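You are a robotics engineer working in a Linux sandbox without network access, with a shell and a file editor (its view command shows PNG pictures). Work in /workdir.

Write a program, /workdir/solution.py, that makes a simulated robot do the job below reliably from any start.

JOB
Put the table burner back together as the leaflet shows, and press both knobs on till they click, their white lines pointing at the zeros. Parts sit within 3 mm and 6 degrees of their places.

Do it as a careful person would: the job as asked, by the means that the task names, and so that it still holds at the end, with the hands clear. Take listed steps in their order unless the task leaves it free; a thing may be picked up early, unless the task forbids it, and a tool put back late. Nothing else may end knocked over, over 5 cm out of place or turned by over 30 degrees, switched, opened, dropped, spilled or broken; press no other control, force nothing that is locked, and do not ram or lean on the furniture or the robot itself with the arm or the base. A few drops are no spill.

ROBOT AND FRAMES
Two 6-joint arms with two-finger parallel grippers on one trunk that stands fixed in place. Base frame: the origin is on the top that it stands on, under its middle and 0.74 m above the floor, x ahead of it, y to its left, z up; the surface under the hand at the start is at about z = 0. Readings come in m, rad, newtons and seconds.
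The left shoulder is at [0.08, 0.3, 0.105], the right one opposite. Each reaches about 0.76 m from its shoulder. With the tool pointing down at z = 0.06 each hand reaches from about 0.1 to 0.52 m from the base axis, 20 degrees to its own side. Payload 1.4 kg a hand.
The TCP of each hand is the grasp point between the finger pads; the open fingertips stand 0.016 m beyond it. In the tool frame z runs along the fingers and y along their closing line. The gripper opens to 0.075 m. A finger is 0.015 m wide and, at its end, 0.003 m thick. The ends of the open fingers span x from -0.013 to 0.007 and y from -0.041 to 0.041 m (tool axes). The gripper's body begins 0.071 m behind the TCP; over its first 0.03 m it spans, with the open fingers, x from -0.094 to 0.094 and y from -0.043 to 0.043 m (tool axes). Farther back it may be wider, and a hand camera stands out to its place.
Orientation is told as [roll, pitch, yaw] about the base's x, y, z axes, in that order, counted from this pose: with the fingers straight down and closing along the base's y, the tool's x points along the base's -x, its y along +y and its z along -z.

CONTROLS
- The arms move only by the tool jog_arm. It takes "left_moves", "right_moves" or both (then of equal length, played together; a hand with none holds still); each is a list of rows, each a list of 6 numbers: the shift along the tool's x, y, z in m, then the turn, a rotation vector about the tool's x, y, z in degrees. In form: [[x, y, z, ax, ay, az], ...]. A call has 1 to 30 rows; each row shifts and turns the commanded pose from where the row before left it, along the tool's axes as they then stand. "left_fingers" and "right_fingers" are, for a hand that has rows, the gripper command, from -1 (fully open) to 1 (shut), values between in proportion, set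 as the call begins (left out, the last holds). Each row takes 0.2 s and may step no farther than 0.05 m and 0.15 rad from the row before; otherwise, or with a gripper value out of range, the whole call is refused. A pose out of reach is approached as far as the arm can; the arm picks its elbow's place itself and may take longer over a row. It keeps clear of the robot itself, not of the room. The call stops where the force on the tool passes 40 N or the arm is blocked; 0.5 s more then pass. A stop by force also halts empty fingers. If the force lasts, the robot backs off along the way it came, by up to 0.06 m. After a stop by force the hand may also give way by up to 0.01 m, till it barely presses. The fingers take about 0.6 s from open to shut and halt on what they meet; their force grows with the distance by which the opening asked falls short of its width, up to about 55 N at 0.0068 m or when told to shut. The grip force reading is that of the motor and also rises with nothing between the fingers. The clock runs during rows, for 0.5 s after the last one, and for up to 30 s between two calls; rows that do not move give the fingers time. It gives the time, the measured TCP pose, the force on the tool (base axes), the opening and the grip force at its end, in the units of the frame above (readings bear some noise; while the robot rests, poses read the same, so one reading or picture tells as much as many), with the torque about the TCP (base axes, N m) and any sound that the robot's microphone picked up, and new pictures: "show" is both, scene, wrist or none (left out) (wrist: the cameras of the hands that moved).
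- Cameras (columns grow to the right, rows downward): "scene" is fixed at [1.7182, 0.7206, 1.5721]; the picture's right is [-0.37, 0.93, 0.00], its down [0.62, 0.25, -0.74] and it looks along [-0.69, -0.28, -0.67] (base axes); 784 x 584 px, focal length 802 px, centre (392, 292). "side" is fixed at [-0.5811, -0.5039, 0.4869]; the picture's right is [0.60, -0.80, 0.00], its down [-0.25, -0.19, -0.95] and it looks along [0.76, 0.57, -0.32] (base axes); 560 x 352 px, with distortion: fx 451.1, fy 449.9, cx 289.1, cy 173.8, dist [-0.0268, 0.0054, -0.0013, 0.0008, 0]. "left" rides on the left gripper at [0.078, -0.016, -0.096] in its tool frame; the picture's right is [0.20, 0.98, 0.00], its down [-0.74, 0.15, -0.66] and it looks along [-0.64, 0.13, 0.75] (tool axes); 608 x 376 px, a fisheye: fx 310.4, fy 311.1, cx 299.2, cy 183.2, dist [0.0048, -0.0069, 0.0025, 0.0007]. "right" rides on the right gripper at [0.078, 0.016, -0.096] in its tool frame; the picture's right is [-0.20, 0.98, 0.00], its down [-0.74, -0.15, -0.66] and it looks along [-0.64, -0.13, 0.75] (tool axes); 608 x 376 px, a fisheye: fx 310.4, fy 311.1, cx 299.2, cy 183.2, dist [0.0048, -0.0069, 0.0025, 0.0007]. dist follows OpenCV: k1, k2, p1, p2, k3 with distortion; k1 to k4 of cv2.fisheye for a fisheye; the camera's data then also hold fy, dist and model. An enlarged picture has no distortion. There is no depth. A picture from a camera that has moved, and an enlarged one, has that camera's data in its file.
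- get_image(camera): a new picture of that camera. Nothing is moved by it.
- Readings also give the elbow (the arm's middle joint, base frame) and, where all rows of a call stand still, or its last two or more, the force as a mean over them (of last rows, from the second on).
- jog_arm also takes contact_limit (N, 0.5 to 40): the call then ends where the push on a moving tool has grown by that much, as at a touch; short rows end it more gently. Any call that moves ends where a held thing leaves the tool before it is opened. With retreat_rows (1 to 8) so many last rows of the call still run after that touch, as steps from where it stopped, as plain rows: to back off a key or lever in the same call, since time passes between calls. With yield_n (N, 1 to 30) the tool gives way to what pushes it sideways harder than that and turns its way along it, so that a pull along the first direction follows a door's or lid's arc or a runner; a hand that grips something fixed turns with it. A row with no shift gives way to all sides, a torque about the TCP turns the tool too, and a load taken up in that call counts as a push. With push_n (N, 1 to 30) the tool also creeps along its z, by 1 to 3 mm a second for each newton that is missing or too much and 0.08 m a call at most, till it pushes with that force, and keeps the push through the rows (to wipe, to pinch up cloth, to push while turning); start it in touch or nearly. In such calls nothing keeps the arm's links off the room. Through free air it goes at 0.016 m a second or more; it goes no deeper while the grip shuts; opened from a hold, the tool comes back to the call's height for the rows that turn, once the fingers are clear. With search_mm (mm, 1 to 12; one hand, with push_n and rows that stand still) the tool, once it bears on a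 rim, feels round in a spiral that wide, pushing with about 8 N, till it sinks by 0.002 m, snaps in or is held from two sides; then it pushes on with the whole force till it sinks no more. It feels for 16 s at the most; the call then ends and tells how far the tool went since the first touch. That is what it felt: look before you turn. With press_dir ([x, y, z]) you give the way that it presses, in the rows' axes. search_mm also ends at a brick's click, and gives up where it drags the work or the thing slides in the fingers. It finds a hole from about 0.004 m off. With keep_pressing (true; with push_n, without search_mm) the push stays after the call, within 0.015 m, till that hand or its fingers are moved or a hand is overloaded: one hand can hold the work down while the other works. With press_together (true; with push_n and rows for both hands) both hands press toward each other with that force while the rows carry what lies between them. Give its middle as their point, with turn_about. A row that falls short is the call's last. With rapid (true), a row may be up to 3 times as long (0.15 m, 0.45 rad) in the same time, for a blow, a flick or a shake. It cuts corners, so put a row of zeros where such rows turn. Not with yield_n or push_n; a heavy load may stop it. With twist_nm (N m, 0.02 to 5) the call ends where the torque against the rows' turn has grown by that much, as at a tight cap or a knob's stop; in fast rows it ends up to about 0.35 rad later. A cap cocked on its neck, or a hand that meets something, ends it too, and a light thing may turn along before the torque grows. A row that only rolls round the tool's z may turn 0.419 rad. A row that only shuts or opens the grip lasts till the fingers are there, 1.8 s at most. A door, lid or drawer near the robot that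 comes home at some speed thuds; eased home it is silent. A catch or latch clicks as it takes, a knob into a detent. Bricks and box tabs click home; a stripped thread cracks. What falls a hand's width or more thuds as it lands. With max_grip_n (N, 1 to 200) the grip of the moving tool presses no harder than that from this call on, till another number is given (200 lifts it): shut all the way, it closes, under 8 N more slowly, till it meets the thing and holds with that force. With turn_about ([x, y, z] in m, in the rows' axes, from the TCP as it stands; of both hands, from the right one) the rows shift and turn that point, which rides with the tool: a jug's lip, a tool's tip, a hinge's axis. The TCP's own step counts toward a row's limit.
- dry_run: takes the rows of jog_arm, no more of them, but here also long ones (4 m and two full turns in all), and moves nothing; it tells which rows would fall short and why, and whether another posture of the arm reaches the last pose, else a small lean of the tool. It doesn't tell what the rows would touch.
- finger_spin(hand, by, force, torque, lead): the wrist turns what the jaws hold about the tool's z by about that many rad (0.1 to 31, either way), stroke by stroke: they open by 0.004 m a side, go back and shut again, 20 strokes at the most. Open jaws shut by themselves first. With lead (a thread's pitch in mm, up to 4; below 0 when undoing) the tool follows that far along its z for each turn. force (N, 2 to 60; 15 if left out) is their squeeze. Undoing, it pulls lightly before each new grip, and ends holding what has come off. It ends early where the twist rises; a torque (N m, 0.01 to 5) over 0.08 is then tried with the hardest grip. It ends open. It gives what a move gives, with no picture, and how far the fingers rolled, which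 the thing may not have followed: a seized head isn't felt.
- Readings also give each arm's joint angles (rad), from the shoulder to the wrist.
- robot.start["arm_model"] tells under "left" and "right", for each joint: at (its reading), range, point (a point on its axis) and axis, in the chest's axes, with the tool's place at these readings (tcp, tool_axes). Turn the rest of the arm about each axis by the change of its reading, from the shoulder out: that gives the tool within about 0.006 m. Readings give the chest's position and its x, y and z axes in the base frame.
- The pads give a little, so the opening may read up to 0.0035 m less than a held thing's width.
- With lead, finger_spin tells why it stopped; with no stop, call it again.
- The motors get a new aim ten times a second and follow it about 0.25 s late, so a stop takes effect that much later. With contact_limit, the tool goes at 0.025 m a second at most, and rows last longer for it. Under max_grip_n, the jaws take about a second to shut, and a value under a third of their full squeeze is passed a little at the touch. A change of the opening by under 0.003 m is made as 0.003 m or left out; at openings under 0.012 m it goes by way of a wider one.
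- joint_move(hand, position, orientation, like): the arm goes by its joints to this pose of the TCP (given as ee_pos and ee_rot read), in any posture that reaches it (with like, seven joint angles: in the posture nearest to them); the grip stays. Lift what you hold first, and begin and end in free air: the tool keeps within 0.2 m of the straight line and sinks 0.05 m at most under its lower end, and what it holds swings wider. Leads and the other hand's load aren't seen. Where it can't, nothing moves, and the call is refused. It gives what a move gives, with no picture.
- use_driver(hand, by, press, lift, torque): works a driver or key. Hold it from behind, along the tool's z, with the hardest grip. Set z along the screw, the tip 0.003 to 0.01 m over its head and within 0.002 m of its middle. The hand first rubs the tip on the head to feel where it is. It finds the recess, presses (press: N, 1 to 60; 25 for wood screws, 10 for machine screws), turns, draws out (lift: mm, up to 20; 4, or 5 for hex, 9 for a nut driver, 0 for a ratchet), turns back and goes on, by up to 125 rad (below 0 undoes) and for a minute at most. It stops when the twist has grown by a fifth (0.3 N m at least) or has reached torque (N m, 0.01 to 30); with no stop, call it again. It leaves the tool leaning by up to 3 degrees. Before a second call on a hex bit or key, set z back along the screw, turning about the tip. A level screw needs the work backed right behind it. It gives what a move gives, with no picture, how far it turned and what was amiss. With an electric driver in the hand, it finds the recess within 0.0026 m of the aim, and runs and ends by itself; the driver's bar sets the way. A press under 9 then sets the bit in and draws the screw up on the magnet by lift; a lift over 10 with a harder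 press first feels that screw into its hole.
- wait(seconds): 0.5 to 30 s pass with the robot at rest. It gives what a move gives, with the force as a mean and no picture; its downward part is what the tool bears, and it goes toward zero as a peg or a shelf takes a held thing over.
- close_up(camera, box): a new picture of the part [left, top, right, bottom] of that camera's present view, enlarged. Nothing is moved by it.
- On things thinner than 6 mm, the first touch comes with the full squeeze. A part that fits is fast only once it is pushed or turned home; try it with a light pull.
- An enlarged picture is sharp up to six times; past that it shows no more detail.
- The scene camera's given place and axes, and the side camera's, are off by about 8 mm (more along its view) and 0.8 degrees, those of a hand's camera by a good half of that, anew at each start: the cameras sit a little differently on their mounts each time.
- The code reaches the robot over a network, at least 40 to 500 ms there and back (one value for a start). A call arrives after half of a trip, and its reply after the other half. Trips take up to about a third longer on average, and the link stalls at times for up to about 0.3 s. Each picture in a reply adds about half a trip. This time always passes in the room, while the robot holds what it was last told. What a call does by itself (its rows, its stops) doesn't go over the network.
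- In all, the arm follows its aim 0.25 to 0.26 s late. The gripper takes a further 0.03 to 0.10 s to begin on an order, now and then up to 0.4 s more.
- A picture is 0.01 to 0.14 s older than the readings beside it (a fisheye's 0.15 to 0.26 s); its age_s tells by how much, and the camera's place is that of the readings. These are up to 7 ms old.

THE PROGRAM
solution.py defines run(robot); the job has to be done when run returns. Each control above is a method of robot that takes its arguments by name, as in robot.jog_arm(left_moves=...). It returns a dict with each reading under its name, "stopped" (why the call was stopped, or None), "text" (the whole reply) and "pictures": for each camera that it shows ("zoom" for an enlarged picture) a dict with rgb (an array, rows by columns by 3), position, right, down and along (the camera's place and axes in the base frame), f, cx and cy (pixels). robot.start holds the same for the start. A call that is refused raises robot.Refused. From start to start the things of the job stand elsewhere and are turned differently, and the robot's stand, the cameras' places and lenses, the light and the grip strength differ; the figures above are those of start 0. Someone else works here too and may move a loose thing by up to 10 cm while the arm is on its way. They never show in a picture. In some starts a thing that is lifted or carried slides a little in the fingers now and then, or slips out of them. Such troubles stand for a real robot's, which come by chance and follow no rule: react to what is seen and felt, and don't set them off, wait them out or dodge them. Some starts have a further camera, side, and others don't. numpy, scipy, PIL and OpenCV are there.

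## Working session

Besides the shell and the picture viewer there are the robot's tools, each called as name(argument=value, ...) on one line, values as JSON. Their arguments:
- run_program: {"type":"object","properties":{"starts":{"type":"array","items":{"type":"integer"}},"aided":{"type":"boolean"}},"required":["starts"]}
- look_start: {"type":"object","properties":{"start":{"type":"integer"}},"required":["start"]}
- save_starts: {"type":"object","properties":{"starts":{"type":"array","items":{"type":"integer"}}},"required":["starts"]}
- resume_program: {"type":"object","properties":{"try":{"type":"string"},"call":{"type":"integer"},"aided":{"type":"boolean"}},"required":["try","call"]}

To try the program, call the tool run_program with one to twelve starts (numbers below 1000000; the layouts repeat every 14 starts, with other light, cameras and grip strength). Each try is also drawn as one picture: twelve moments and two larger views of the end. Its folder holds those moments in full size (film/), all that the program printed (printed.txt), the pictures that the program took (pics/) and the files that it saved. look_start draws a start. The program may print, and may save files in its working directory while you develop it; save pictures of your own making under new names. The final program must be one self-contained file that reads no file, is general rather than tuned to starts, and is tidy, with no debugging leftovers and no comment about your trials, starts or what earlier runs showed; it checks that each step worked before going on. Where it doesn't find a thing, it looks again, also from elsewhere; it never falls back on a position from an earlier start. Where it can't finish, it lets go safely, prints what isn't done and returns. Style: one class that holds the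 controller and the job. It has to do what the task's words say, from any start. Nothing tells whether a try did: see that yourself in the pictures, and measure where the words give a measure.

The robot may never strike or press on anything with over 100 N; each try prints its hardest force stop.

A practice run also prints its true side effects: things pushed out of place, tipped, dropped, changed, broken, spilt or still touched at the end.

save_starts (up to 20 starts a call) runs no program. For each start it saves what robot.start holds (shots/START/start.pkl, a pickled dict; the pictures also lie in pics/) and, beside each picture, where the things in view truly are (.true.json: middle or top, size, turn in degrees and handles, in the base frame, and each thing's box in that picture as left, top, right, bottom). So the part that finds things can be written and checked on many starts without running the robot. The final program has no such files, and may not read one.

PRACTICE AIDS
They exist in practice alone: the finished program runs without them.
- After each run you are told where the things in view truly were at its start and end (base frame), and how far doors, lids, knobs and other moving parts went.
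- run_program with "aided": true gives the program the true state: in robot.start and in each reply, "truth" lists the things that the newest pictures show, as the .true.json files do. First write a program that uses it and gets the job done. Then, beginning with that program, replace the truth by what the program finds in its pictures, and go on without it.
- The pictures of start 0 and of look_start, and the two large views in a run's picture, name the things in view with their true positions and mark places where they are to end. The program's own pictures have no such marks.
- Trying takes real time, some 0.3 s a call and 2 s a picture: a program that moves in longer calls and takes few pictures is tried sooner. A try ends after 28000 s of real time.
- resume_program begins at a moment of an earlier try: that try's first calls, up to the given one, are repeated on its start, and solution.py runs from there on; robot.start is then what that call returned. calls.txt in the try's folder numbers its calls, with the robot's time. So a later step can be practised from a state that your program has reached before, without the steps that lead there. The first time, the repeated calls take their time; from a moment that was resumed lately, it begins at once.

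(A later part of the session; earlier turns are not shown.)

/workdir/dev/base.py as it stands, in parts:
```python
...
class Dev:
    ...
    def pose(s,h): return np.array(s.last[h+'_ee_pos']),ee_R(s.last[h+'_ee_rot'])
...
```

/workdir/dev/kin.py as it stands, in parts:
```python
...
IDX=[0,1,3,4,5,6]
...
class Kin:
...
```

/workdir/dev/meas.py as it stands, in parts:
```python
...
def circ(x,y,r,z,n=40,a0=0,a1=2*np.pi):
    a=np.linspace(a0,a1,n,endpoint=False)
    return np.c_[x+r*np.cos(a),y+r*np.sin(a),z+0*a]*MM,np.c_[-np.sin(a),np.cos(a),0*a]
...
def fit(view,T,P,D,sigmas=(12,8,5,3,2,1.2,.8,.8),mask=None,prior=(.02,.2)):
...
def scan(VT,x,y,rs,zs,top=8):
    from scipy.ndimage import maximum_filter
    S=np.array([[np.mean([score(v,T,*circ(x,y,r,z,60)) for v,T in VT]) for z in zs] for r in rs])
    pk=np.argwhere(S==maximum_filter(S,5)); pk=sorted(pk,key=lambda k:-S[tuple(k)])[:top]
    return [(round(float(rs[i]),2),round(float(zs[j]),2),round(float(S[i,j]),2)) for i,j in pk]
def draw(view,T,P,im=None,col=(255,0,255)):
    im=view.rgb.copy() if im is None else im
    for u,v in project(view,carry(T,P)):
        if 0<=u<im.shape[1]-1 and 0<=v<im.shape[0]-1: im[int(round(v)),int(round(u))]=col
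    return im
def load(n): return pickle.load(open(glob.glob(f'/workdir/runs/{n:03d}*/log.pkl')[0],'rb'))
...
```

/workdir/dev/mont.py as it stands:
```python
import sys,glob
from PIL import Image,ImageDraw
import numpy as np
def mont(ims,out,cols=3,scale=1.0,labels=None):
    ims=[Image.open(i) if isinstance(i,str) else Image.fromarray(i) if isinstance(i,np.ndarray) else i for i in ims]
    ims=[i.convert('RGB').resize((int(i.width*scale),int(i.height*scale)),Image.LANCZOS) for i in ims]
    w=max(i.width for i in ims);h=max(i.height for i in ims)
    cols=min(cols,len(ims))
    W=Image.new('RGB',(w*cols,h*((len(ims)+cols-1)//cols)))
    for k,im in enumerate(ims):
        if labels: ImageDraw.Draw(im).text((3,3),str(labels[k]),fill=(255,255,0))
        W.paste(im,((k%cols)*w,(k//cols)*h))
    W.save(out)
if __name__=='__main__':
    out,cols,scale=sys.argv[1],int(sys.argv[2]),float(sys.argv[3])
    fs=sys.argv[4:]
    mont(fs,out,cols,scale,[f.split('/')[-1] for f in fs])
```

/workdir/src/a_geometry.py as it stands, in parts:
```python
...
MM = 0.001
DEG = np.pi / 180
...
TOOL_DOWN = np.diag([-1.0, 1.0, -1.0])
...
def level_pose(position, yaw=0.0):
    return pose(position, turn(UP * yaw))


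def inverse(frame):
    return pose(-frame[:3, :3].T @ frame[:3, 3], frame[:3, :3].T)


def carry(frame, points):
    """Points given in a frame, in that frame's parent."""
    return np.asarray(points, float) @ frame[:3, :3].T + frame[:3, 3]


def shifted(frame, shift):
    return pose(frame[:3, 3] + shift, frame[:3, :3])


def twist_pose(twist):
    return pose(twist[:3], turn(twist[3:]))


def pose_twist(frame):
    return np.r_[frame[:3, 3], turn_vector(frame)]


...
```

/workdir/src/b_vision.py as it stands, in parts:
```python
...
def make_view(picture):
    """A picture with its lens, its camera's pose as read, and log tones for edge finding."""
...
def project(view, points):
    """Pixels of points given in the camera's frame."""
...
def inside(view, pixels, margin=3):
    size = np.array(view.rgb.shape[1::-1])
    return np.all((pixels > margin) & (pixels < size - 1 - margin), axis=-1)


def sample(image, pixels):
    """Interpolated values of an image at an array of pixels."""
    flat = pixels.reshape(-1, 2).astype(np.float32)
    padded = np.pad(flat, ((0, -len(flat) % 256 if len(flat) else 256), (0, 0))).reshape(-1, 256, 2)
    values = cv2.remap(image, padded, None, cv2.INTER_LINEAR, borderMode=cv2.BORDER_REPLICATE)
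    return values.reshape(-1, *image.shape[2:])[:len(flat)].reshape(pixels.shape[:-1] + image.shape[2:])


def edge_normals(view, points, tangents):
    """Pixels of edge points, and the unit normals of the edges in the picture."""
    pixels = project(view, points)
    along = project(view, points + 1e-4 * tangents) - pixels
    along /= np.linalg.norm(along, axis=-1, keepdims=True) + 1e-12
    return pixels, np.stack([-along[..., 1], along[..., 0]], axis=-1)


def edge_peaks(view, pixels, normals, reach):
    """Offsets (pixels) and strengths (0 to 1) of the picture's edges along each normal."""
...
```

View /workdir/pics/m4.png

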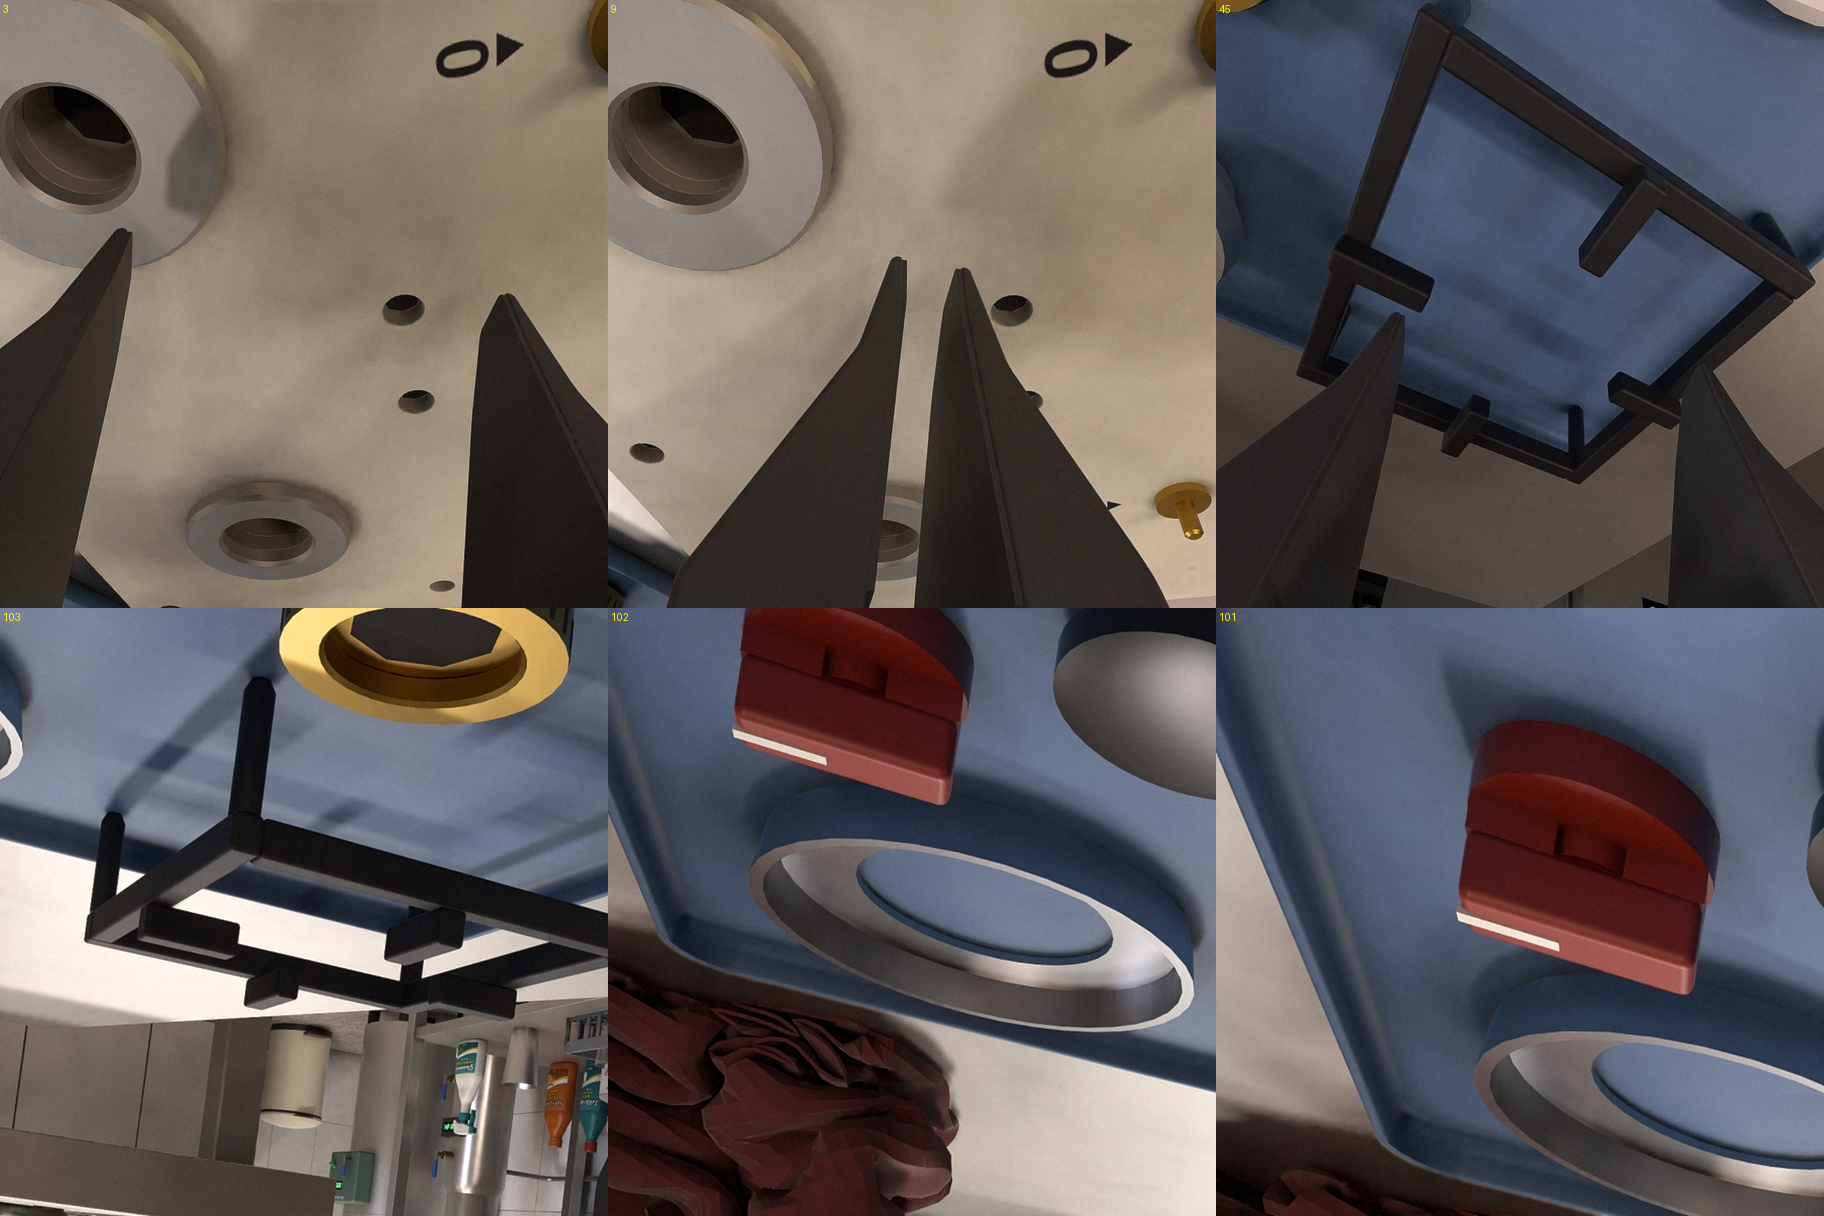

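```bash
cd /workdir/dev && cat > m5.py <<'EOF'
from meas import *
from mont import mont
np.set_printoptions(linewidth=200,suppress=True)
L=load(7)
D=[]
for h,idx in (('left',(3,5,7,9)),('right',(51,53,55,57))):
    for i in idx:
        v=make_view(L[i][2]['pictures']['zoom']);r=L[i-1][2]
        tool=pose(r[h+'_ee_pos'],Rotation.from_euler('xyz',r[h+'_ee_rot']).as_matrix()@TOOL_DOWN)
        g=cv2.GaussianBlur(v.rgb.mean(2),(0,0),.7)
        m=(g<88).astype(np.uint8)
        m=cv2.morphologyEx(m,cv2.MORPH_OPEN,np.ones((3,3)))
        n,lab=cv2.connectedComponents(m);keep=np.isin(lab,[k for k in np.unique(lab[-3]) if k and (lab==k).sum()>5000]).astype(np.uint8)
        pts=np.vstack([c[:,0] for c in cv2.findContours(keep,cv2.RETR_EXTERNAL,cv2.CHAIN_APPROX_NONE)[0]]).astype(float)
        pts=pts[inside(v,pts,4)][::4]
        D.append((h,v,inverse(tool)@v.read,r[h+'_opening'],pts))
        if i in(3,51): print(h,(inverse(tool)@v.read).round(4))
ZS=np.array([16,14,4,-6,-22,-40,-54.])
x0=np.r_[[4,6,6,6,6,6,6],[-2,-4,-13,-22,-36,-52,-75],[2.5,3,5,8,14,21,26]].astype(float)
prior={'left':np.array([-3.1,-1.8,6.3,.15,-.1,.05]),'right':np.array([3.6,-1.7,4.2,.1,.1,-.1])}
U=np.array([MM]*3+[DEG]*3)
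def polys(v,T,op,x):
    hi,lo,t=x.reshape(3,-1);out=[]
    for s in(-1,1):
        V=np.array([[[a,s*(op*500+b),z] for a,b in ((H,0),(H,tt),(l,0),(l,min(tt,3)),((l+H)/2,tt))] for H,l,tt,z in zip(hi,lo,t,ZS)])*MM
        P=project(v,carry(T,V))
        for k in range(len(ZS)-1):
            Q=P[k:k+2].reshape(-1,2);out.append(Q[cv2.convexHull(Q.astype(np.float32),returnPoints=False)[:,0]])
    return out
def sd(pts,Q):
    e=np.roll(Q,-1,0)-Q;n=e[:,::-1]*[1,-1];n/=np.linalg.norm(n,axis=1)[:,None]+1e-9
    return ((pts[:,None]-Q)*n).sum(2).max(1)
def res(x):
    o=[]
    for h,v,m,op,pts in D:
        T=inverse(m@twist_pose((x[21:27] if h=='left' else x[27:33])*U))
        o.append(np.min([sd(pts,Q) for Q in polys(v,T,op,x[:21])],0)+.5)
    o=np.concatenate(o);o=np.sign(o)*np.sqrt(np.log1p(o*o/SC**2))*SC
    return np.r_[o,(x[:21]-x0)/3,(x[21:27]-prior['left'])/([.3]*3+[.03]*3),(x[27:]-prior['right'])/([.3]*3+[.03]*3)]
x=np.r_[x0,prior['left'],prior['right']]
for SC in (6,1):
    r=least_squares(res,x,max_nfev=25);x=r.x
print(ZS);print(x[:21].reshape(3,-1).round(1),x[21:].reshape(2,6).round(2),np.median(np.abs(r.fun)))
ims=[]
for h,v,m,op,pts in D[0:8:7]+D[4:5]:
    im=v.rgb.copy()
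    for Q in polys(v,inverse(m@twist_pose((x[21:27] if h=='left' else x[27:33])*U)),op,x[:21]): cv2.polylines(im,[np.round(Q).astype(np.int32)],True,(0,255,0),1)
    ims.append(im[200:])
mont(ims,'../pics/m2.png',3)
EOF
time python3 m5.py
```

```text
left [[ 0.2031 -0.7382 -0.6433  0.0793]
 [ 0.9792  0.1536  0.1328 -0.0166]
 [ 0.0007 -0.6568  0.754  -0.0969]
 [ 0.      0.      0.      1.    ]]
right [[-0.2014 -0.7387 -0.6433  0.0794]
 [ 0.9795 -0.1512 -0.133   0.0162]
 [ 0.001  -0.6569  0.754  -0.0964]
 [ 0.      0.      0.      1.    ]]
[ 16.  14.   4.  -6. -22. -40. -54.]
[[  6.4   8.8   7.5   7.    7.9   7.9   6.1]
 [ -2.3  -4.7 -14.1 -21.  -31.9 -43.5 -75. ]
 [  3.3   2.2   5.1   6.7  11.9  19.6  26.3]] [[-2.38 -3.01  7.87  0.16 -0.11  0.1 ]
 [ 3.04 -3.07  6.31  0.13  0.   -0.11]] 0.9364812903935229
real	0m19.635s
user	0m20.591s
sys	0m0.403s
```

View /workdir/pics/m2.png

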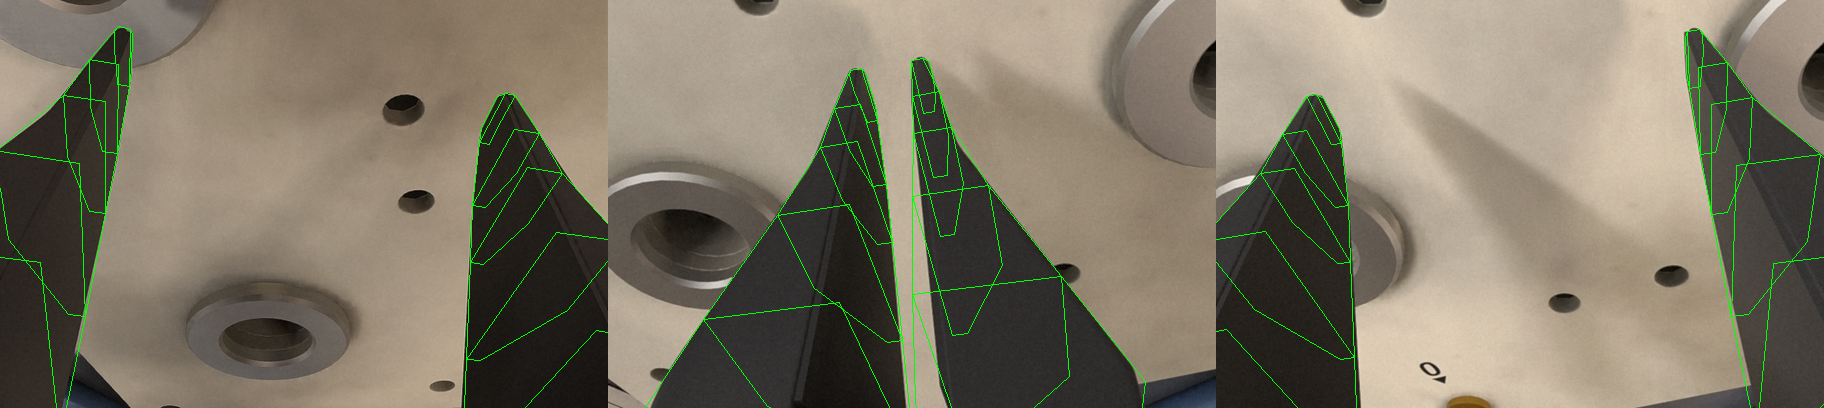

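```bash
cd /workdir/dev && python3 - <<'EOF'
s=open('m5.py').read()
s=s.replace("ZS=np.array([16,14,4,-6,-22,-40,-54.])","ZS=np.array([16,14.5,4,-6,-22,-40,-54.])")
s=s.replace("x0=np.r_[[4,6,6,6,6,6,6],","x0=np.r_[[5,7,7,0,0,0,0],")
s=s.replace("hi,lo,t=x.reshape(3,-1);out=[]","a,lo,t=x.reshape(3,-1);out=[];hi=np.r_[a[0],np.interp(-ZS[1:],[-14.5,54],a[1:3])];inn=np.interp(-ZS,[-16,6,22,54],a[3:])")
s=s.replace("((H,0),(H,tt),(l,0),(l,min(tt,3)),((l+H)/2,tt))] for H,l,tt,z in zip(hi,lo,t,ZS)","((H,i),(H,tt),(l,i),(l,min(tt,3+i)),((l+H)/2,tt))] for H,l,tt,z,i in zip(hi,lo,t,ZS,inn)")
s=s.replace("max_nfev=25","max_nfev=60")
open('m5.py','w').write(s)
EOF
python3 m5.py | tail -5
cat > m6.py <<'EOF'
from meas import *
from kin import Kin,IDX
np.set_printoptions(linewidth=200,suppress=True)
F=pickle.load(open('fits6.pkl','rb'))
CAL={}
for h in ('left','right'):
    st,D=F['006_start2',h]
    k=Kin(st,h);k.R=Rotation.from_matrix(k.R).as_matrix()
    def fk(q,k=k): p,R=k.fk(q); return pose(p,R)
    def pred(x,q,read,fk=fk): return twist_pose(x[12:18])@fk(q+x[:6])@inverse(fk(q))@read@twist_pose(x[6:12])
    def res(x):
        return np.r_[np.concatenate([pose_twist(inverse(cam)@pred(x,q,read))/([.0005]*3+[.003]*3) for q,read,cam,i in D]),x[:6]/.03,x[6:9]/.004,x[9:12]/.007,x[12:18]/[.004,.004,.008,.003,.003,.005]]
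    CAL[h]=(pred,least_squares(res,np.zeros(18),x_scale='jac').x)
L=load(7)
def VT(h,i,name):
    v=make_view(L[i][2]['pictures']['zoom']);j=i
    while L[j][0]!='jog_arm': j-=1
    hh=L[i][1]['camera'];pred,x=CAL[hh]
    cam=pred(x,np.array(L[j][2][hh+'_joint angles'])[IDX],v.read)
    t=[t for t in L[0][2]['truth'] if name in t['name'] and (t['centre'][1]>0)==(h=='left')][0]
    return v,inverse(cam)@level_pose(t['centre'][:2]+[.004],t['yaw']*DEG)
if __name__=='__main__':
  for h,name,idx,r,z in (('left','body',(15,17),27,36),('left','crown',(21,23),23,16.5),('left','cap',(27,29),29,12),('left','ring',(39,41),51,13),('right','body',(63,65),21,36),('right','crown',(69,71),29,16.5),('right','cap',(75,77),23,12),('right','ring',(87,89,102),51,13),('right','knob',(81,83,101),16.5,8)):
    o=[]
    for i in idx:
        v,T0=VT(h,i,name);M=circ(0,0,r,z,80)
        rng=np.random.default_rng(0)
        T,sc,e=max((fit(v,shifted(T0,rng.normal(size=3)*.002),*M,sigmas=(5,3,2,1,.7),prior=(.002,.003)) for k in range(10)),key=lambda r:r[1]-20*np.linalg.norm((r[0]-T0)[:3,3]))
        print('   ',i,round(sc,2),round(e,2),np.round(pose_twist(inverse(T0)@T)*([1000]*3+[1/DEG]*3),1));o.append((v,T))
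    print(h,name,scan(o,0,0,np.arange(r*.4//1,r+1,.25),np.arange(-1,z+3,.5),9))
EOF
time python3 m6.py
```

```text
[ 16.   14.5   4.   -6.  -22.  -40.  -54. ]
[[  5.8   7.8   7.4   0.2   0.4   1.4   3.4]
 [ -2.1  -4.5 -15.3 -22.4 -36.9 -53.  -75. ]
 [  2.5   2.8   4.9   6.2  11.8  19.6  25.4]] [[-2.29 -2.51  7.02  0.16 -0.2   0.14]
 [ 3.27 -2.61  5.62  0.12 -0.08 -0.01]] 0.5274541972775031
    15 0.69 0.22 [ 0.1  0.4 -0.3  0.   0.4 -0. ]
    17 0.59 0.2 [-1.6  0.9  1.3  0.5  0.4 -0. ]
left body [(23.0, 36.0, 0.69), (27.0, 36.0, 0.64), (22.0, 35.0, 0.51), (27.0, 22.0, 0.37), (22.0, 31.0, 0.35), (12.0, 30.0, 0.34), (15.75, 2.0, 0.27), (22.75, 30.0, 0.25), (20.25, 32.0, 0.24)]
    21 0.79 0.17 [-0.9  1.1 -1.  -0.   0.5 -0. ]
    23 0.79 0.15 [-2.4  1.   0.3  0.2  0.4 -0. ]
left crown [(23.0, 16.5, 0.78), (15.0, 16.5, 0.69), (14.0, 15.5, 0.66), (23.0, 5.5, 0.4), (14.0, 10.5, 0.31), (9.5, 9.5, 0.31), (23.25, 9.5, 0.27), (12.0, 12.0, 0.26), (14.75, 9.5, 0.25)]
    27 0.84 0.18 [-1.   1.2 -1.5 -0.1  0.3 -0. ]
    29 0.85 0.14 [-1.7  0.6  1.  -0.1  0.4  0. ]
left cap [(29.0, 12.0, 0.85), (29.0, 6.0, 0.33), (25.75, 14.0, 0.13), (27.0, 8.5, 0.13), (26.0, -0.5, 0.13), (25.25, 2.5, 0.13), (25.0, 14.5, 0.13), (27.75, -1.0, 0.13), (27.25, 10.5, 0.13)]
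    39 0.48 0.43 [-0.7 -3.2  4.3 -0.9 -0.9 -0. ]
    41 0.57 0.4 [-0.8 -0.7  2.7  0.8  0.7 -0. ]
left ring [(51.0, 13.0, 0.52), (29.25, 3.0, 0.43), (48.0, 15.0, 0.32), (48.0, 13.0, 0.3), (28.25, 4.0, 0.29), (50.75, 15.5, 0.25), (46.25, 6.0, 0.25), (27.25, 5.0, 0.25), (32.75, -1.0, 0.24)]
    63 0.8 0.15 [ 2.4 -3.5  0.5  0.1 -0.1 -0. ]
    65 0.64 0.18 [ 2.4 -3.8  0.3  0.1 -0.2 -0. ]
right body [(21.0, 36.0, 0.72), (17.0, 36.0, 0.54), (16.0, 35.0, 0.42), (8.5, 30.5, 0.39), (12.0, 2.0, 0.33), (16.0, 31.0, 0.3), (21.0, 22.0, 0.3), (14.5, 32.0, 0.22), (16.75, 30.0, 0.19)]
    69 0.8 0.22 [ 2.  -3.  -1.  -0.3 -0.2  0. ]
    71 0.82 0.18 [ 1.2 -4.5 -0.7 -0.1 -0.3 -0. ]
right crown [(29.0, 16.5, 0.8), (20.0, 15.5, 0.63), (21.0, 16.5, 0.52), (29.0, 5.5, 0.36), (20.25, 10.0, 0.31), (14.75, 10.0, 0.28), (29.25, 9.5, 0.27), (15.75, 13.0, 0.24), (18.75, 17.0, 0.23)]
    75 0.83 0.15 [ 0.3 -3.6 -1.  -0.3 -0.2  0. ]
    77 0.83 0.13 [ 0.9 -3.8 -0.7 -0.  -0.2 -0. ]
right cap [(23.0, 12.0, 0.83), (23.0, 6.0, 0.36), (21.75, 11.0, 0.15), (20.5, 13.5, 0.15), (21.25, 2.5, 0.14), (16.75, 1.0, 0.14), (19.25, 1.0, 0.14), (19.75, 9.5, 0.14), (15.75, -1.0, 0.14)]
    87 0.37 0.46 [ 0.3 -2.6 -1.9  1.4  0.4  0. ]
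    89 0.47 0.42 [-0.4 -2.  -1.4  0.7  0.7  0. ]
    102 0.62 0.39 [-1.4 -0.7  4.5  0.4 -1.   0. ]
right ring [(51.0, 13.0, 0.48), (30.75, 1.5, 0.3), (29.25, 3.0, 0.28), (29.0, 0.0, 0.25), (48.0, 13.0, 0.25), (32.0, 3.0, 0.25), (28.25, 0.5, 0.22), (32.5, -0.5, 0.22), (48.5, 0.0, 0.2)]
    81 0.25 0.5 [-1.9  1.3 -3.2  0.1 -0.1 -0. ]
    83 0.17 0.58 [-1.6 -0.  -2.4 -0.   0.2  0. ]
    101 0.28 0.48 [ 0.2  0.1  2.6 -0.6 -0.1 -0. ]
right knob [(16.5, 8.0, 0.21), (11.25, 5.0, 0.17), (16.75, 0.5, 0.16), (12.75, 5.5, 0.16), (7.25, 8.0, 0.16), (6.5, 7.5, 0.16), (6.5, 2.0, 0.16), (14.75, -1.0, 0.16), (15.5, -0.5, 0.16)]
real	0m22.082s
user	0m21.941s
sys	0m0.087s
```

```bash
cd /workdir
cat > build.sh <<'EOF'
#!/bin/bash
cd /workdir && cat src/[a-y]*.py > dev/sol.py && cp dev/sol.py solution.py
for f in "$@"; do cat "$f" >> solution.py; done
EOF
chmod +x build.sh
cat > src/c_shapes.py <<'EOF'


# ---------------------------------------------------------------- shapes
# Given in mm about the middle of each thing's underside. An edge is a row of point, tangent and,
# for the outline of an upright cylinder, its signed radius. Solids hide edges and block paths.

def circle(radius, z, x=0, y=0):
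    angle = np.linspace(0, 2 * np.pi, int(14 + 1.5 * radius), endpoint=False)
    cos, sin, zero = np.cos(angle), np.sin(angle), 0 * angle
    return Record(edges=np.c_[x + radius * cos, y + radius * sin, z + zero, -sin, cos, zero, zero])


def line(start, end, step=3.0, limb=0):
    span = np.subtract(end, start)
    length = np.linalg.norm(span)
    count = max(2, int(length / step))
    points = start + span * (np.arange(count)[:, None] + 0.5) / count
    return Record(edges=np.c_[points, np.tile(np.r_[span / length, limb], (count, 1))])


def join(*pieces):
    widths = {"edges": 7, "tubes": 6, "boxes": 6}
    return Record(**{key: np.vstack([getattr(piece, key, np.zeros((0, width))) for piece in pieces])
                     for key, width in widths.items()})


def cylinder(radius, low, high, x=0, y=0, bore=-9):
    limbs = [line((x, y, low), (x, y, high), limb=sign * radius) for sign in (-1, 1)]
    return join(circle(radius, low, x, y), circle(radius, high, x, y), *limbs,
                Record(tubes=[[x, y, bore, radius, low, high]]))


def box(low, high, step=4.0):
    corners = np.array([low, high], float)
    sides = []
    for pick in np.ndindex(2, 2, 2):
        for axis in np.flatnonzero(np.array(pick) == 0):
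            start = corners[pick, (0, 1, 2)]
            sides.append(line(start, np.where(np.arange(3) == axis, high, start), step))
    return join(*sides, Record(boxes=[np.r_[corners.min(0), corners.max(0)]]))


def shape(*pieces):
    whole = join(*pieces)
    return Record(points=whole.edges[:, :3] * MM, tangents=whole.edges[:, 3:6],
                  limbs=whole.edges[:, 6] * MM, tubes=whole.tubes * MM, boxes=whole.boxes * MM)


SIGNS = (-1, 1)
SOCKETS = {"large": (-78, 28), "small": (78, 28)}
SPINDLES = {"large": (-78, -80), "small": (78, -80)}
LEG_HOLES = [(x + 60 * a, y + 60 * b) for x, y in SOCKETS.values() for a in SIGNS for b in SIGNS]
BURNER_TOP = 50 * MM
TRAY_FLOOR = 4 * MM


def burner_shape():
    pieces = [Record(boxes=[[-160, -105, 0, 160, 105, 50]])]
    pieces += [line((-160, 104.8 * s, 50), (160, 104.8 * s, 50), 5) for s in SIGNS]
    pieces += [line((159.8 * s, -105, 50), (159.8 * s, 105, 50), 5) for s in SIGNS]
    pieces += [circle(4.8, 50, *hole) for hole in LEG_HOLES]
    for size, bore in (("large", 16), ("small", 12.5)):
        socket, spindle = SOCKETS[size], SPINDLES[size]
        pieces += [cylinder(30, 50, 54.7, *socket, bore=bore), circle(bore, 54.7, *socket),
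                   cylinder(9, 50, 53, *spindle), cylinder(3, 53, 64, *spindle)]
    return shape(*pieces)


def ring_shape():
    return shape(cylinder(50.9, 0, 13, bore=48), circle(47.9, 13), circle(31, 3),
                 Record(tubes=[[0, 0, 31, 50.9, 0, 3]]))


def body_shape(radius, stem):
    return shape(cylinder(radius, 22, 36, bore=radius - 5), cylinder(stem, 2, 22),
                 circle(radius - 4, 36), circle(radius - 5, 35),
                 Record(tubes=[[0, 0, -9, radius, 22, 30]]))


def crown_shape(radius):
    return shape(cylinder(radius, 5.5, 16.5, bore=radius - 9), circle(radius - 8, 16.5),
                 circle(radius - 9, 15.5), Record(tubes=[[0, 0, -9, radius - 8, 0, 10.5]]))


def cap_shape(radius):
    return shape(cylinder(radius, 5.5, 11.5), Record(tubes=[[0, 0, -9, radius - 10, 0, 6]]))


def support_shape(bar=3.8, low=38, high=46, prong=(34, 63.8, 3.3, 44, 53.8), leg=4):
    inner, outer, half, under, top = prong
    pieces = [cylinder(leg, 4, low, 60 * a, 60 * b) for a in SIGNS for b in SIGNS]
    for s in SIGNS:
        pieces += [box((-60 - bar, 60 * s - bar, low), (60 + bar, 60 * s + bar, high), 5),
                   box((60 * s - bar, -60 - bar, low), (60 * s + bar, 60 + bar, high), 5),
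                   box((inner * s, -half, under), (outer * s, half, top)),
                   box((-half, inner * s, under), (half, outer * s, top))]
    return shape(*pieces)


def knob_shape(radius=16.5, disc=8, half=5.2, long=15.7, top=23.5, stripe=(1.2, 3, 16.3, 24)):
    w, a, b, z = stripe
    return shape(cylinder(radius, 0, disc), box((-half, -long, disc), (half, long, top), 2),
                 *[line((w * s, a, z), (w * s, b, z), 1.2) for s in SIGNS])


def blocked(solid, points, eye, skin=0.3 * MM):
    """Which lines of sight from the points to the eye, all in its frame, pass through a shape."""
    way = eye - points
    way = np.where(np.abs(way) < 1e-9, 1e-9, way)
    hit = np.zeros(len(points), bool)
    for corners in solid.boxes:
        ends = np.array([corners[:3] + skin - points, corners[3:] - skin - points]) / way
        hit |= np.maximum(ends.min(0).max(1), 0) < np.minimum(ends.max(0).min(1), 1)
    for x, y, bore, radius, low, high in solid.tubes:
        ends = np.clip((np.array([[low + skin], [high - skin]]) - points[:, 2]) / way[:, 2], 0, 1)
        start, flat = points[:, :2] - (x, y), way[:, :2]
        nearest = np.clip(-(start * flat).sum(1) / (flat ** 2).sum(1), ends.min(0), ends.max(0))
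        reach = np.linalg.norm(start + np.vstack([ends, nearest])[..., None] * flat, axis=-1)
        hit |= (ends[0] != ends[1]) & (reach[2] < radius - skin) & (reach.max(0) > bore + skin)
    return hit


def clearance(solid, points):
    """Distance of points, given in a shape's frame, from that shape."""
    beyond = np.maximum(solid.boxes[:, None, :3] - points, points - solid.boxes[:, None, 3:])
    x, y, bore, radius, low, high = solid.tubes.T[..., None]
    reach = np.hypot(points[:, 0] - x, points[:, 1] - y)
    across = np.maximum(np.maximum(reach - radius, bore - reach), 0)
    upward = np.maximum(np.maximum(low - points[:, 2], points[:, 2] - high), 0)
    return np.vstack([np.linalg.norm(np.maximum(beyond, 0), axis=-1), np.hypot(across, upward)]).min(0)


# A finger's cross-sections in the tool frame, mm: z, near x, far x, inner y, outer y.
FINGER = np.array([[16, 5.8, -2.1, 0.2, 2.5], [14.5, 7.8, -4.5, 0.2, 2.8], [4, 7.7, -15.3, 0.3, 4.9],
                   [-6, 7.7, -22.4, 0.4, 6.2], [-22, 7.6, -36.9, 1.4, 11.8],
                   [-40, 7.5, -53, 2.5, 19.6], [-54, 7.4, -85, 3.4, 25.4]]) * MM


def finger_corners(opening):
    """Corners of both fingers in the tool frame: finger, section, corner, coordinate."""
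    z, near, far, inner, outer = FINGER.T
    outline = ((near, inner), (near, outer), ((near + far) / 2, outer),
               (far, np.minimum(outer, inner + 3 * MM)), (far, inner))
    return np.array([np.stack([np.c_[x, sign * (opening / 2 + y), z] for x, y in outline], axis=1)
                     for sign in SIGNS])


def finger_outlines(view, tool, opening):
    """Convex patches, in pixels, that the fingers cover; tool is given in the camera's frame."""
    pixels = project(view, carry(tool, finger_corners(opening))).astype(np.float32)
    return [cv2.convexHull(finger[k:k + 2].reshape(-1, 2))[:, 0]
            for finger in pixels for k in range(len(FINGER) - 1)]


def hand_mask(view, tool, opening, margin=7):
    mask = np.zeros(view.rgb.shape[:2], np.uint8)
    palm = np.array([(x, y, z) for x in (-90, -40, 12) for y in range(-66, 67, 22) for z in (-53, -130)])
    patches = [cv2.convexHull(project(view, carry(tool, palm * MM)).astype(np.float32))[:, 0]]
    for patch in patches + finger_outlines(view, tool, opening):
        cv2.fillConvexPoly(mask, np.round(np.clip(patch, -9000, 9000)).astype(np.int32), 255)
    return cv2.dilate(mask, np.ones((2 * margin + 1, 2 * margin + 1), np.uint8))
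EOF
cat > src/d_fit.py <<'EOF'


# ---------------------------------------------------------------- fitting shapes to pictures

def visible_edges(view, model, frame, screens=()):
    """Points and tangents (camera frame) of a shape's edges that the picture can show."""
    eye = inverse(frame)[:3, 3]
    toward = (eye - model.points) * [1, 1, 0]
    distance = np.linalg.norm(toward, axis=1, keepdims=True) + 1e-9
    radius = model.limbs[:, None]
    ratio = np.minimum(np.abs(radius) / distance, 1)
    points = model.points + (np.abs(radius) * ratio * toward
                             + radius * np.sqrt(1 - ratio ** 2) * np.cross(UP, toward)) / distance
    seen = ~blocked(model, points, eye)
    points, tangents = carry(frame, points[seen]), model.tangents[seen] @ frame[:3, :3].T
    seen = in_sight(view, points, screens)
    return points[seen], tangents[seen]


def in_sight(view, points, screens=()):
    """Which points (camera frame) are in the picture and hidden by neither hand nor screens."""
    pixels = project(view, points)
    seen = inside(view, pixels) & (points[:, 2] > 0.02) & (sample(view.mask, pixels) == 0)
    for solid, frame in screens:
        local = inverse(frame)
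        seen[seen] = ~blocked(solid, carry(local, points[seen]), local[:3, 3])
    return seen


def pixel_slopes(view, points, normals, pivot):
    """How far each edge moves along its normal per unit of twist about the pivot frame."""
    moved = project(view, points + 1e-5 * pivot[:3, :3].T[:, None]) - project(view, points)
    shift = (moved * normals).sum(-1).T / 1e-5
    return np.c_[shift, np.cross(carry(inverse(pivot), points), shift)]


def match_peaks(offsets, strengths, expected, width):
    """For each expected offset, the best peak nearby and its weight."""
    weights = strengths * np.exp(-0.5 * np.minimum(((offsets - expected[..., None]) / width) ** 2, 40))
    best = weights.argmax(-1)
    return offsets[np.arange(len(offsets)), best], weights.max(-1)


def fit_shape(view, model, guess, spread, pivot=None, screens=(), draws=600):
    """Pose (camera frame) near the guess at which a shape's edges lie on the picture's.

    Spread holds the guess's standard errors along and about the axes of the pivot frame. The result
    has the score (0 to 1), the number of edge points seen and the picture's information on the twist.
    """
    pivot = guess if pivot is None else pivot
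    spread = np.asarray(spread, float)
    prior = np.diag(spread ** -2.0)
    local = inverse(pivot) @ guess
    twist = np.zeros(6)
    result = Record(pose=guess, score=0.0, count=0, info=np.zeros((6, 6)), twist=twist)
    for widths in ((4, 3, 2, 1.5), (2.5, 1.8, 1.3, 1), (1.2, 1, 1)):
        moved = pivot @ twist_pose(twist)
        points, tangents = visible_edges(view, model, moved @ local, screens)
        if len(points) < 12:
            return result
        pixels, normals = edge_normals(view, points, tangents)
        slopes = pixel_slopes(view, points, normals, moved)
        doubt = np.percentile(np.linalg.norm(slopes * spread, axis=1), 80) if draws else 0
        offsets, strengths = edge_peaks(view, pixels, normals, int(min(6 + 2.5 * doubt, 70)))
        strengths *= sample(view.mask, pixels[:, None] + offsets[..., None] * normals[:, None]) == 0
        order = np.argsort(-strengths, axis=1)[:, :8 if draws else 4]
        offsets, strengths = (np.take_along_axis(a, order, 1).astype(np.float32) for a in (offsets, strengths))
        steps = np.zeros((1, 6))
        if draws:
            drawn = np.random.default_rng(0).normal(size=(draws, 6)) * spread
            thin = slice(None, None, 1 + len(points) // 120)
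            merit = match_peaks(offsets[thin], strengths[thin], (drawn @ slopes[thin].T).astype(np.float32),
                                float(max(2.0, doubt / 4)))[1].sum(1)
            steps, draws = np.r_[steps, drawn[np.argsort(-merit)[:24]]], 0
        for width in np.repeat(widths, 2):
            found, weights = match_peaks(offsets, strengths, steps @ slopes.T, width)
            weighted = slopes.T * weights[:, None] / (1 + width ** 2)
            info = weighted @ slopes
            steps = np.linalg.solve(info + prior, weighted @ found[..., None] - prior @ twist[:, None])[..., 0]
        weights = match_peaks(offsets, strengths, steps @ slopes.T, widths[-1])[1]
        best = np.argmax(weights.sum(1) - 0.5 * (((twist + steps) / spread) ** 2).sum(1))
        twist = pose_twist(twist_pose(twist) @ twist_pose(steps[best]))
    return Record(pose=pivot @ twist_pose(twist) @ local, score=weights[best].mean(), count=len(points),
                  info=info[best], twist=twist)
EOF
./build.sh; cd dev; cat > m7.py <<'EOF'
from m6 import VT,L,draw
from sol import *
from mont import mont
import time
def tune(make,x,views,fixed=()):
    x=np.array(x,float);fs=[T for v,T in views]
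    for rnd in range(3):
        m=make(x);t=time.time()
        R=[fit_shape(v,m,T,[.003]*3+[.006,.006,.03]) for v,T in views];fs=[r.pose for r in R]
        print('  ',[round(float(r.score),2) for r in R],[r.count for r in R],round((time.time()-t)/len(R),3))
        def sc(x):
            m=make(x);s=0
            for (v,_),T in zip(views,fs):
                p,t=visible_edges(v,m,T);px,n=edge_normals(v,p,t);o,st=edge_peaks(v,px,n,3)
                s+=(st*np.exp(-.5*o**2)).max(1).mean()
            return s
        for i in range(len(x)):
            if i in fixed: continue
            ds=np.arange(-2.4,2.5,.3) if rnd==0 else np.arange(-.4,.41,.1)
            x[i]+=max(ds,key=lambda d:sc(x+d*(np.arange(len(x))==i)))
        print(x.round(1))
    return [draw(v,np.eye(4),visible_edges(v,make(x),T)[0],col=(0,255,0)) for (v,_),T in zip(views,fs)]
def V(name,li,ri):
    o=[VT('left',i,name) for i in li]+[VT('right',i,name) for i in ri]
    for v,T in o: v.mask=np.zeros(v.rgb.shape[:2],np.uint8)
    return o
a=tune(lambda x:shape(cylinder(x[0],x[1],13,bore=48),circle(x[2],13),circle(x[3],x[4]),Record(tubes=[[0,0,31,50.9,0,2]])),[50.9,0,48,31,3],V('ring',(39,41),(87,89,102)),fixed=(0,))
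b=tune(lambda x:support_shape(x[0],x[1],x[2],x[3:8],x[8]),[3.8,38,46,34,63.8,3.3,44,53.8,4],V('support',(45,47),(93,95,103)),fixed=(7,))
c=tune(lambda x:knob_shape(*x[:5],x[5:]),[16.5,8,5.2,15.7,23.5,1.2,3,16.3,24],V('knob',(33,35),(81,83,101)),fixed=(0,6,7))
mont([a[1],b[1],b[4],c[0],c[2],c[4]],'../pics/m2.png',3)
EOF
time python3 m7.py
```

```text
   [0.51, 0.54, 0.38, 0.41, 0.6] [278, 283, 278, 281, 272] 0.021
[50.9  1.5 48.  29.8  3.3]
   [0.67, 0.68, 0.62, 0.62, 0.71] [274, 279, 273, 278, 271] 0.021
[50.9  1.6 48.  29.7  3.3]
   [0.66, 0.67, 0.64, 0.64, 0.72] [274, 279, 273, 278, 271] 0.02
[50.9  1.7 48.  29.7  3.3]
   [0.52, 0.53, 0.48, 0.49, 0.43] [518, 562, 534, 521, 484] 0.035
[ 3.8 37.4 46.  36.1 63.8  3.6 46.4 53.8  3.7]
   [0.59, 0.63, 0.54, 0.6, 0.51] [507, 557, 522, 519, 479] 0.033
[ 3.8 37.2 46.  35.9 63.8  3.4 46.6 53.8  3.7]
   [0.61, 0.65, 0.54, 0.61, 0.55] [505, 556, 525, 520, 482] 0.033
[ 3.8 37.1 46.  35.9 63.8  3.5 46.7 53.8  3.7]
   [0.32, 0.33, 0.29, 0.31, 0.45] [159, 148, 157, 147, 151] 0.015
[16.5  8.   5.2 15.7 23.5  1.2  3.  16.3 24. ]
   [0.32, 0.33, 0.29, 0.31, 0.45] [159, 148, 157, 147, 151] 0.016
[16.5  7.9  5.1 15.7 23.5  1.6  3.  16.3 24. ]
   [0.36, 0.33, 0.29, 0.41, 0.5] [159, 148, 157, 147, 151] 0.015
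[16.5  7.8  5.1 15.7 23.5  1.6  3.  16.3 24. ]
real	0m10.374s
user	0m10.175s
sys	0m0.251s
```

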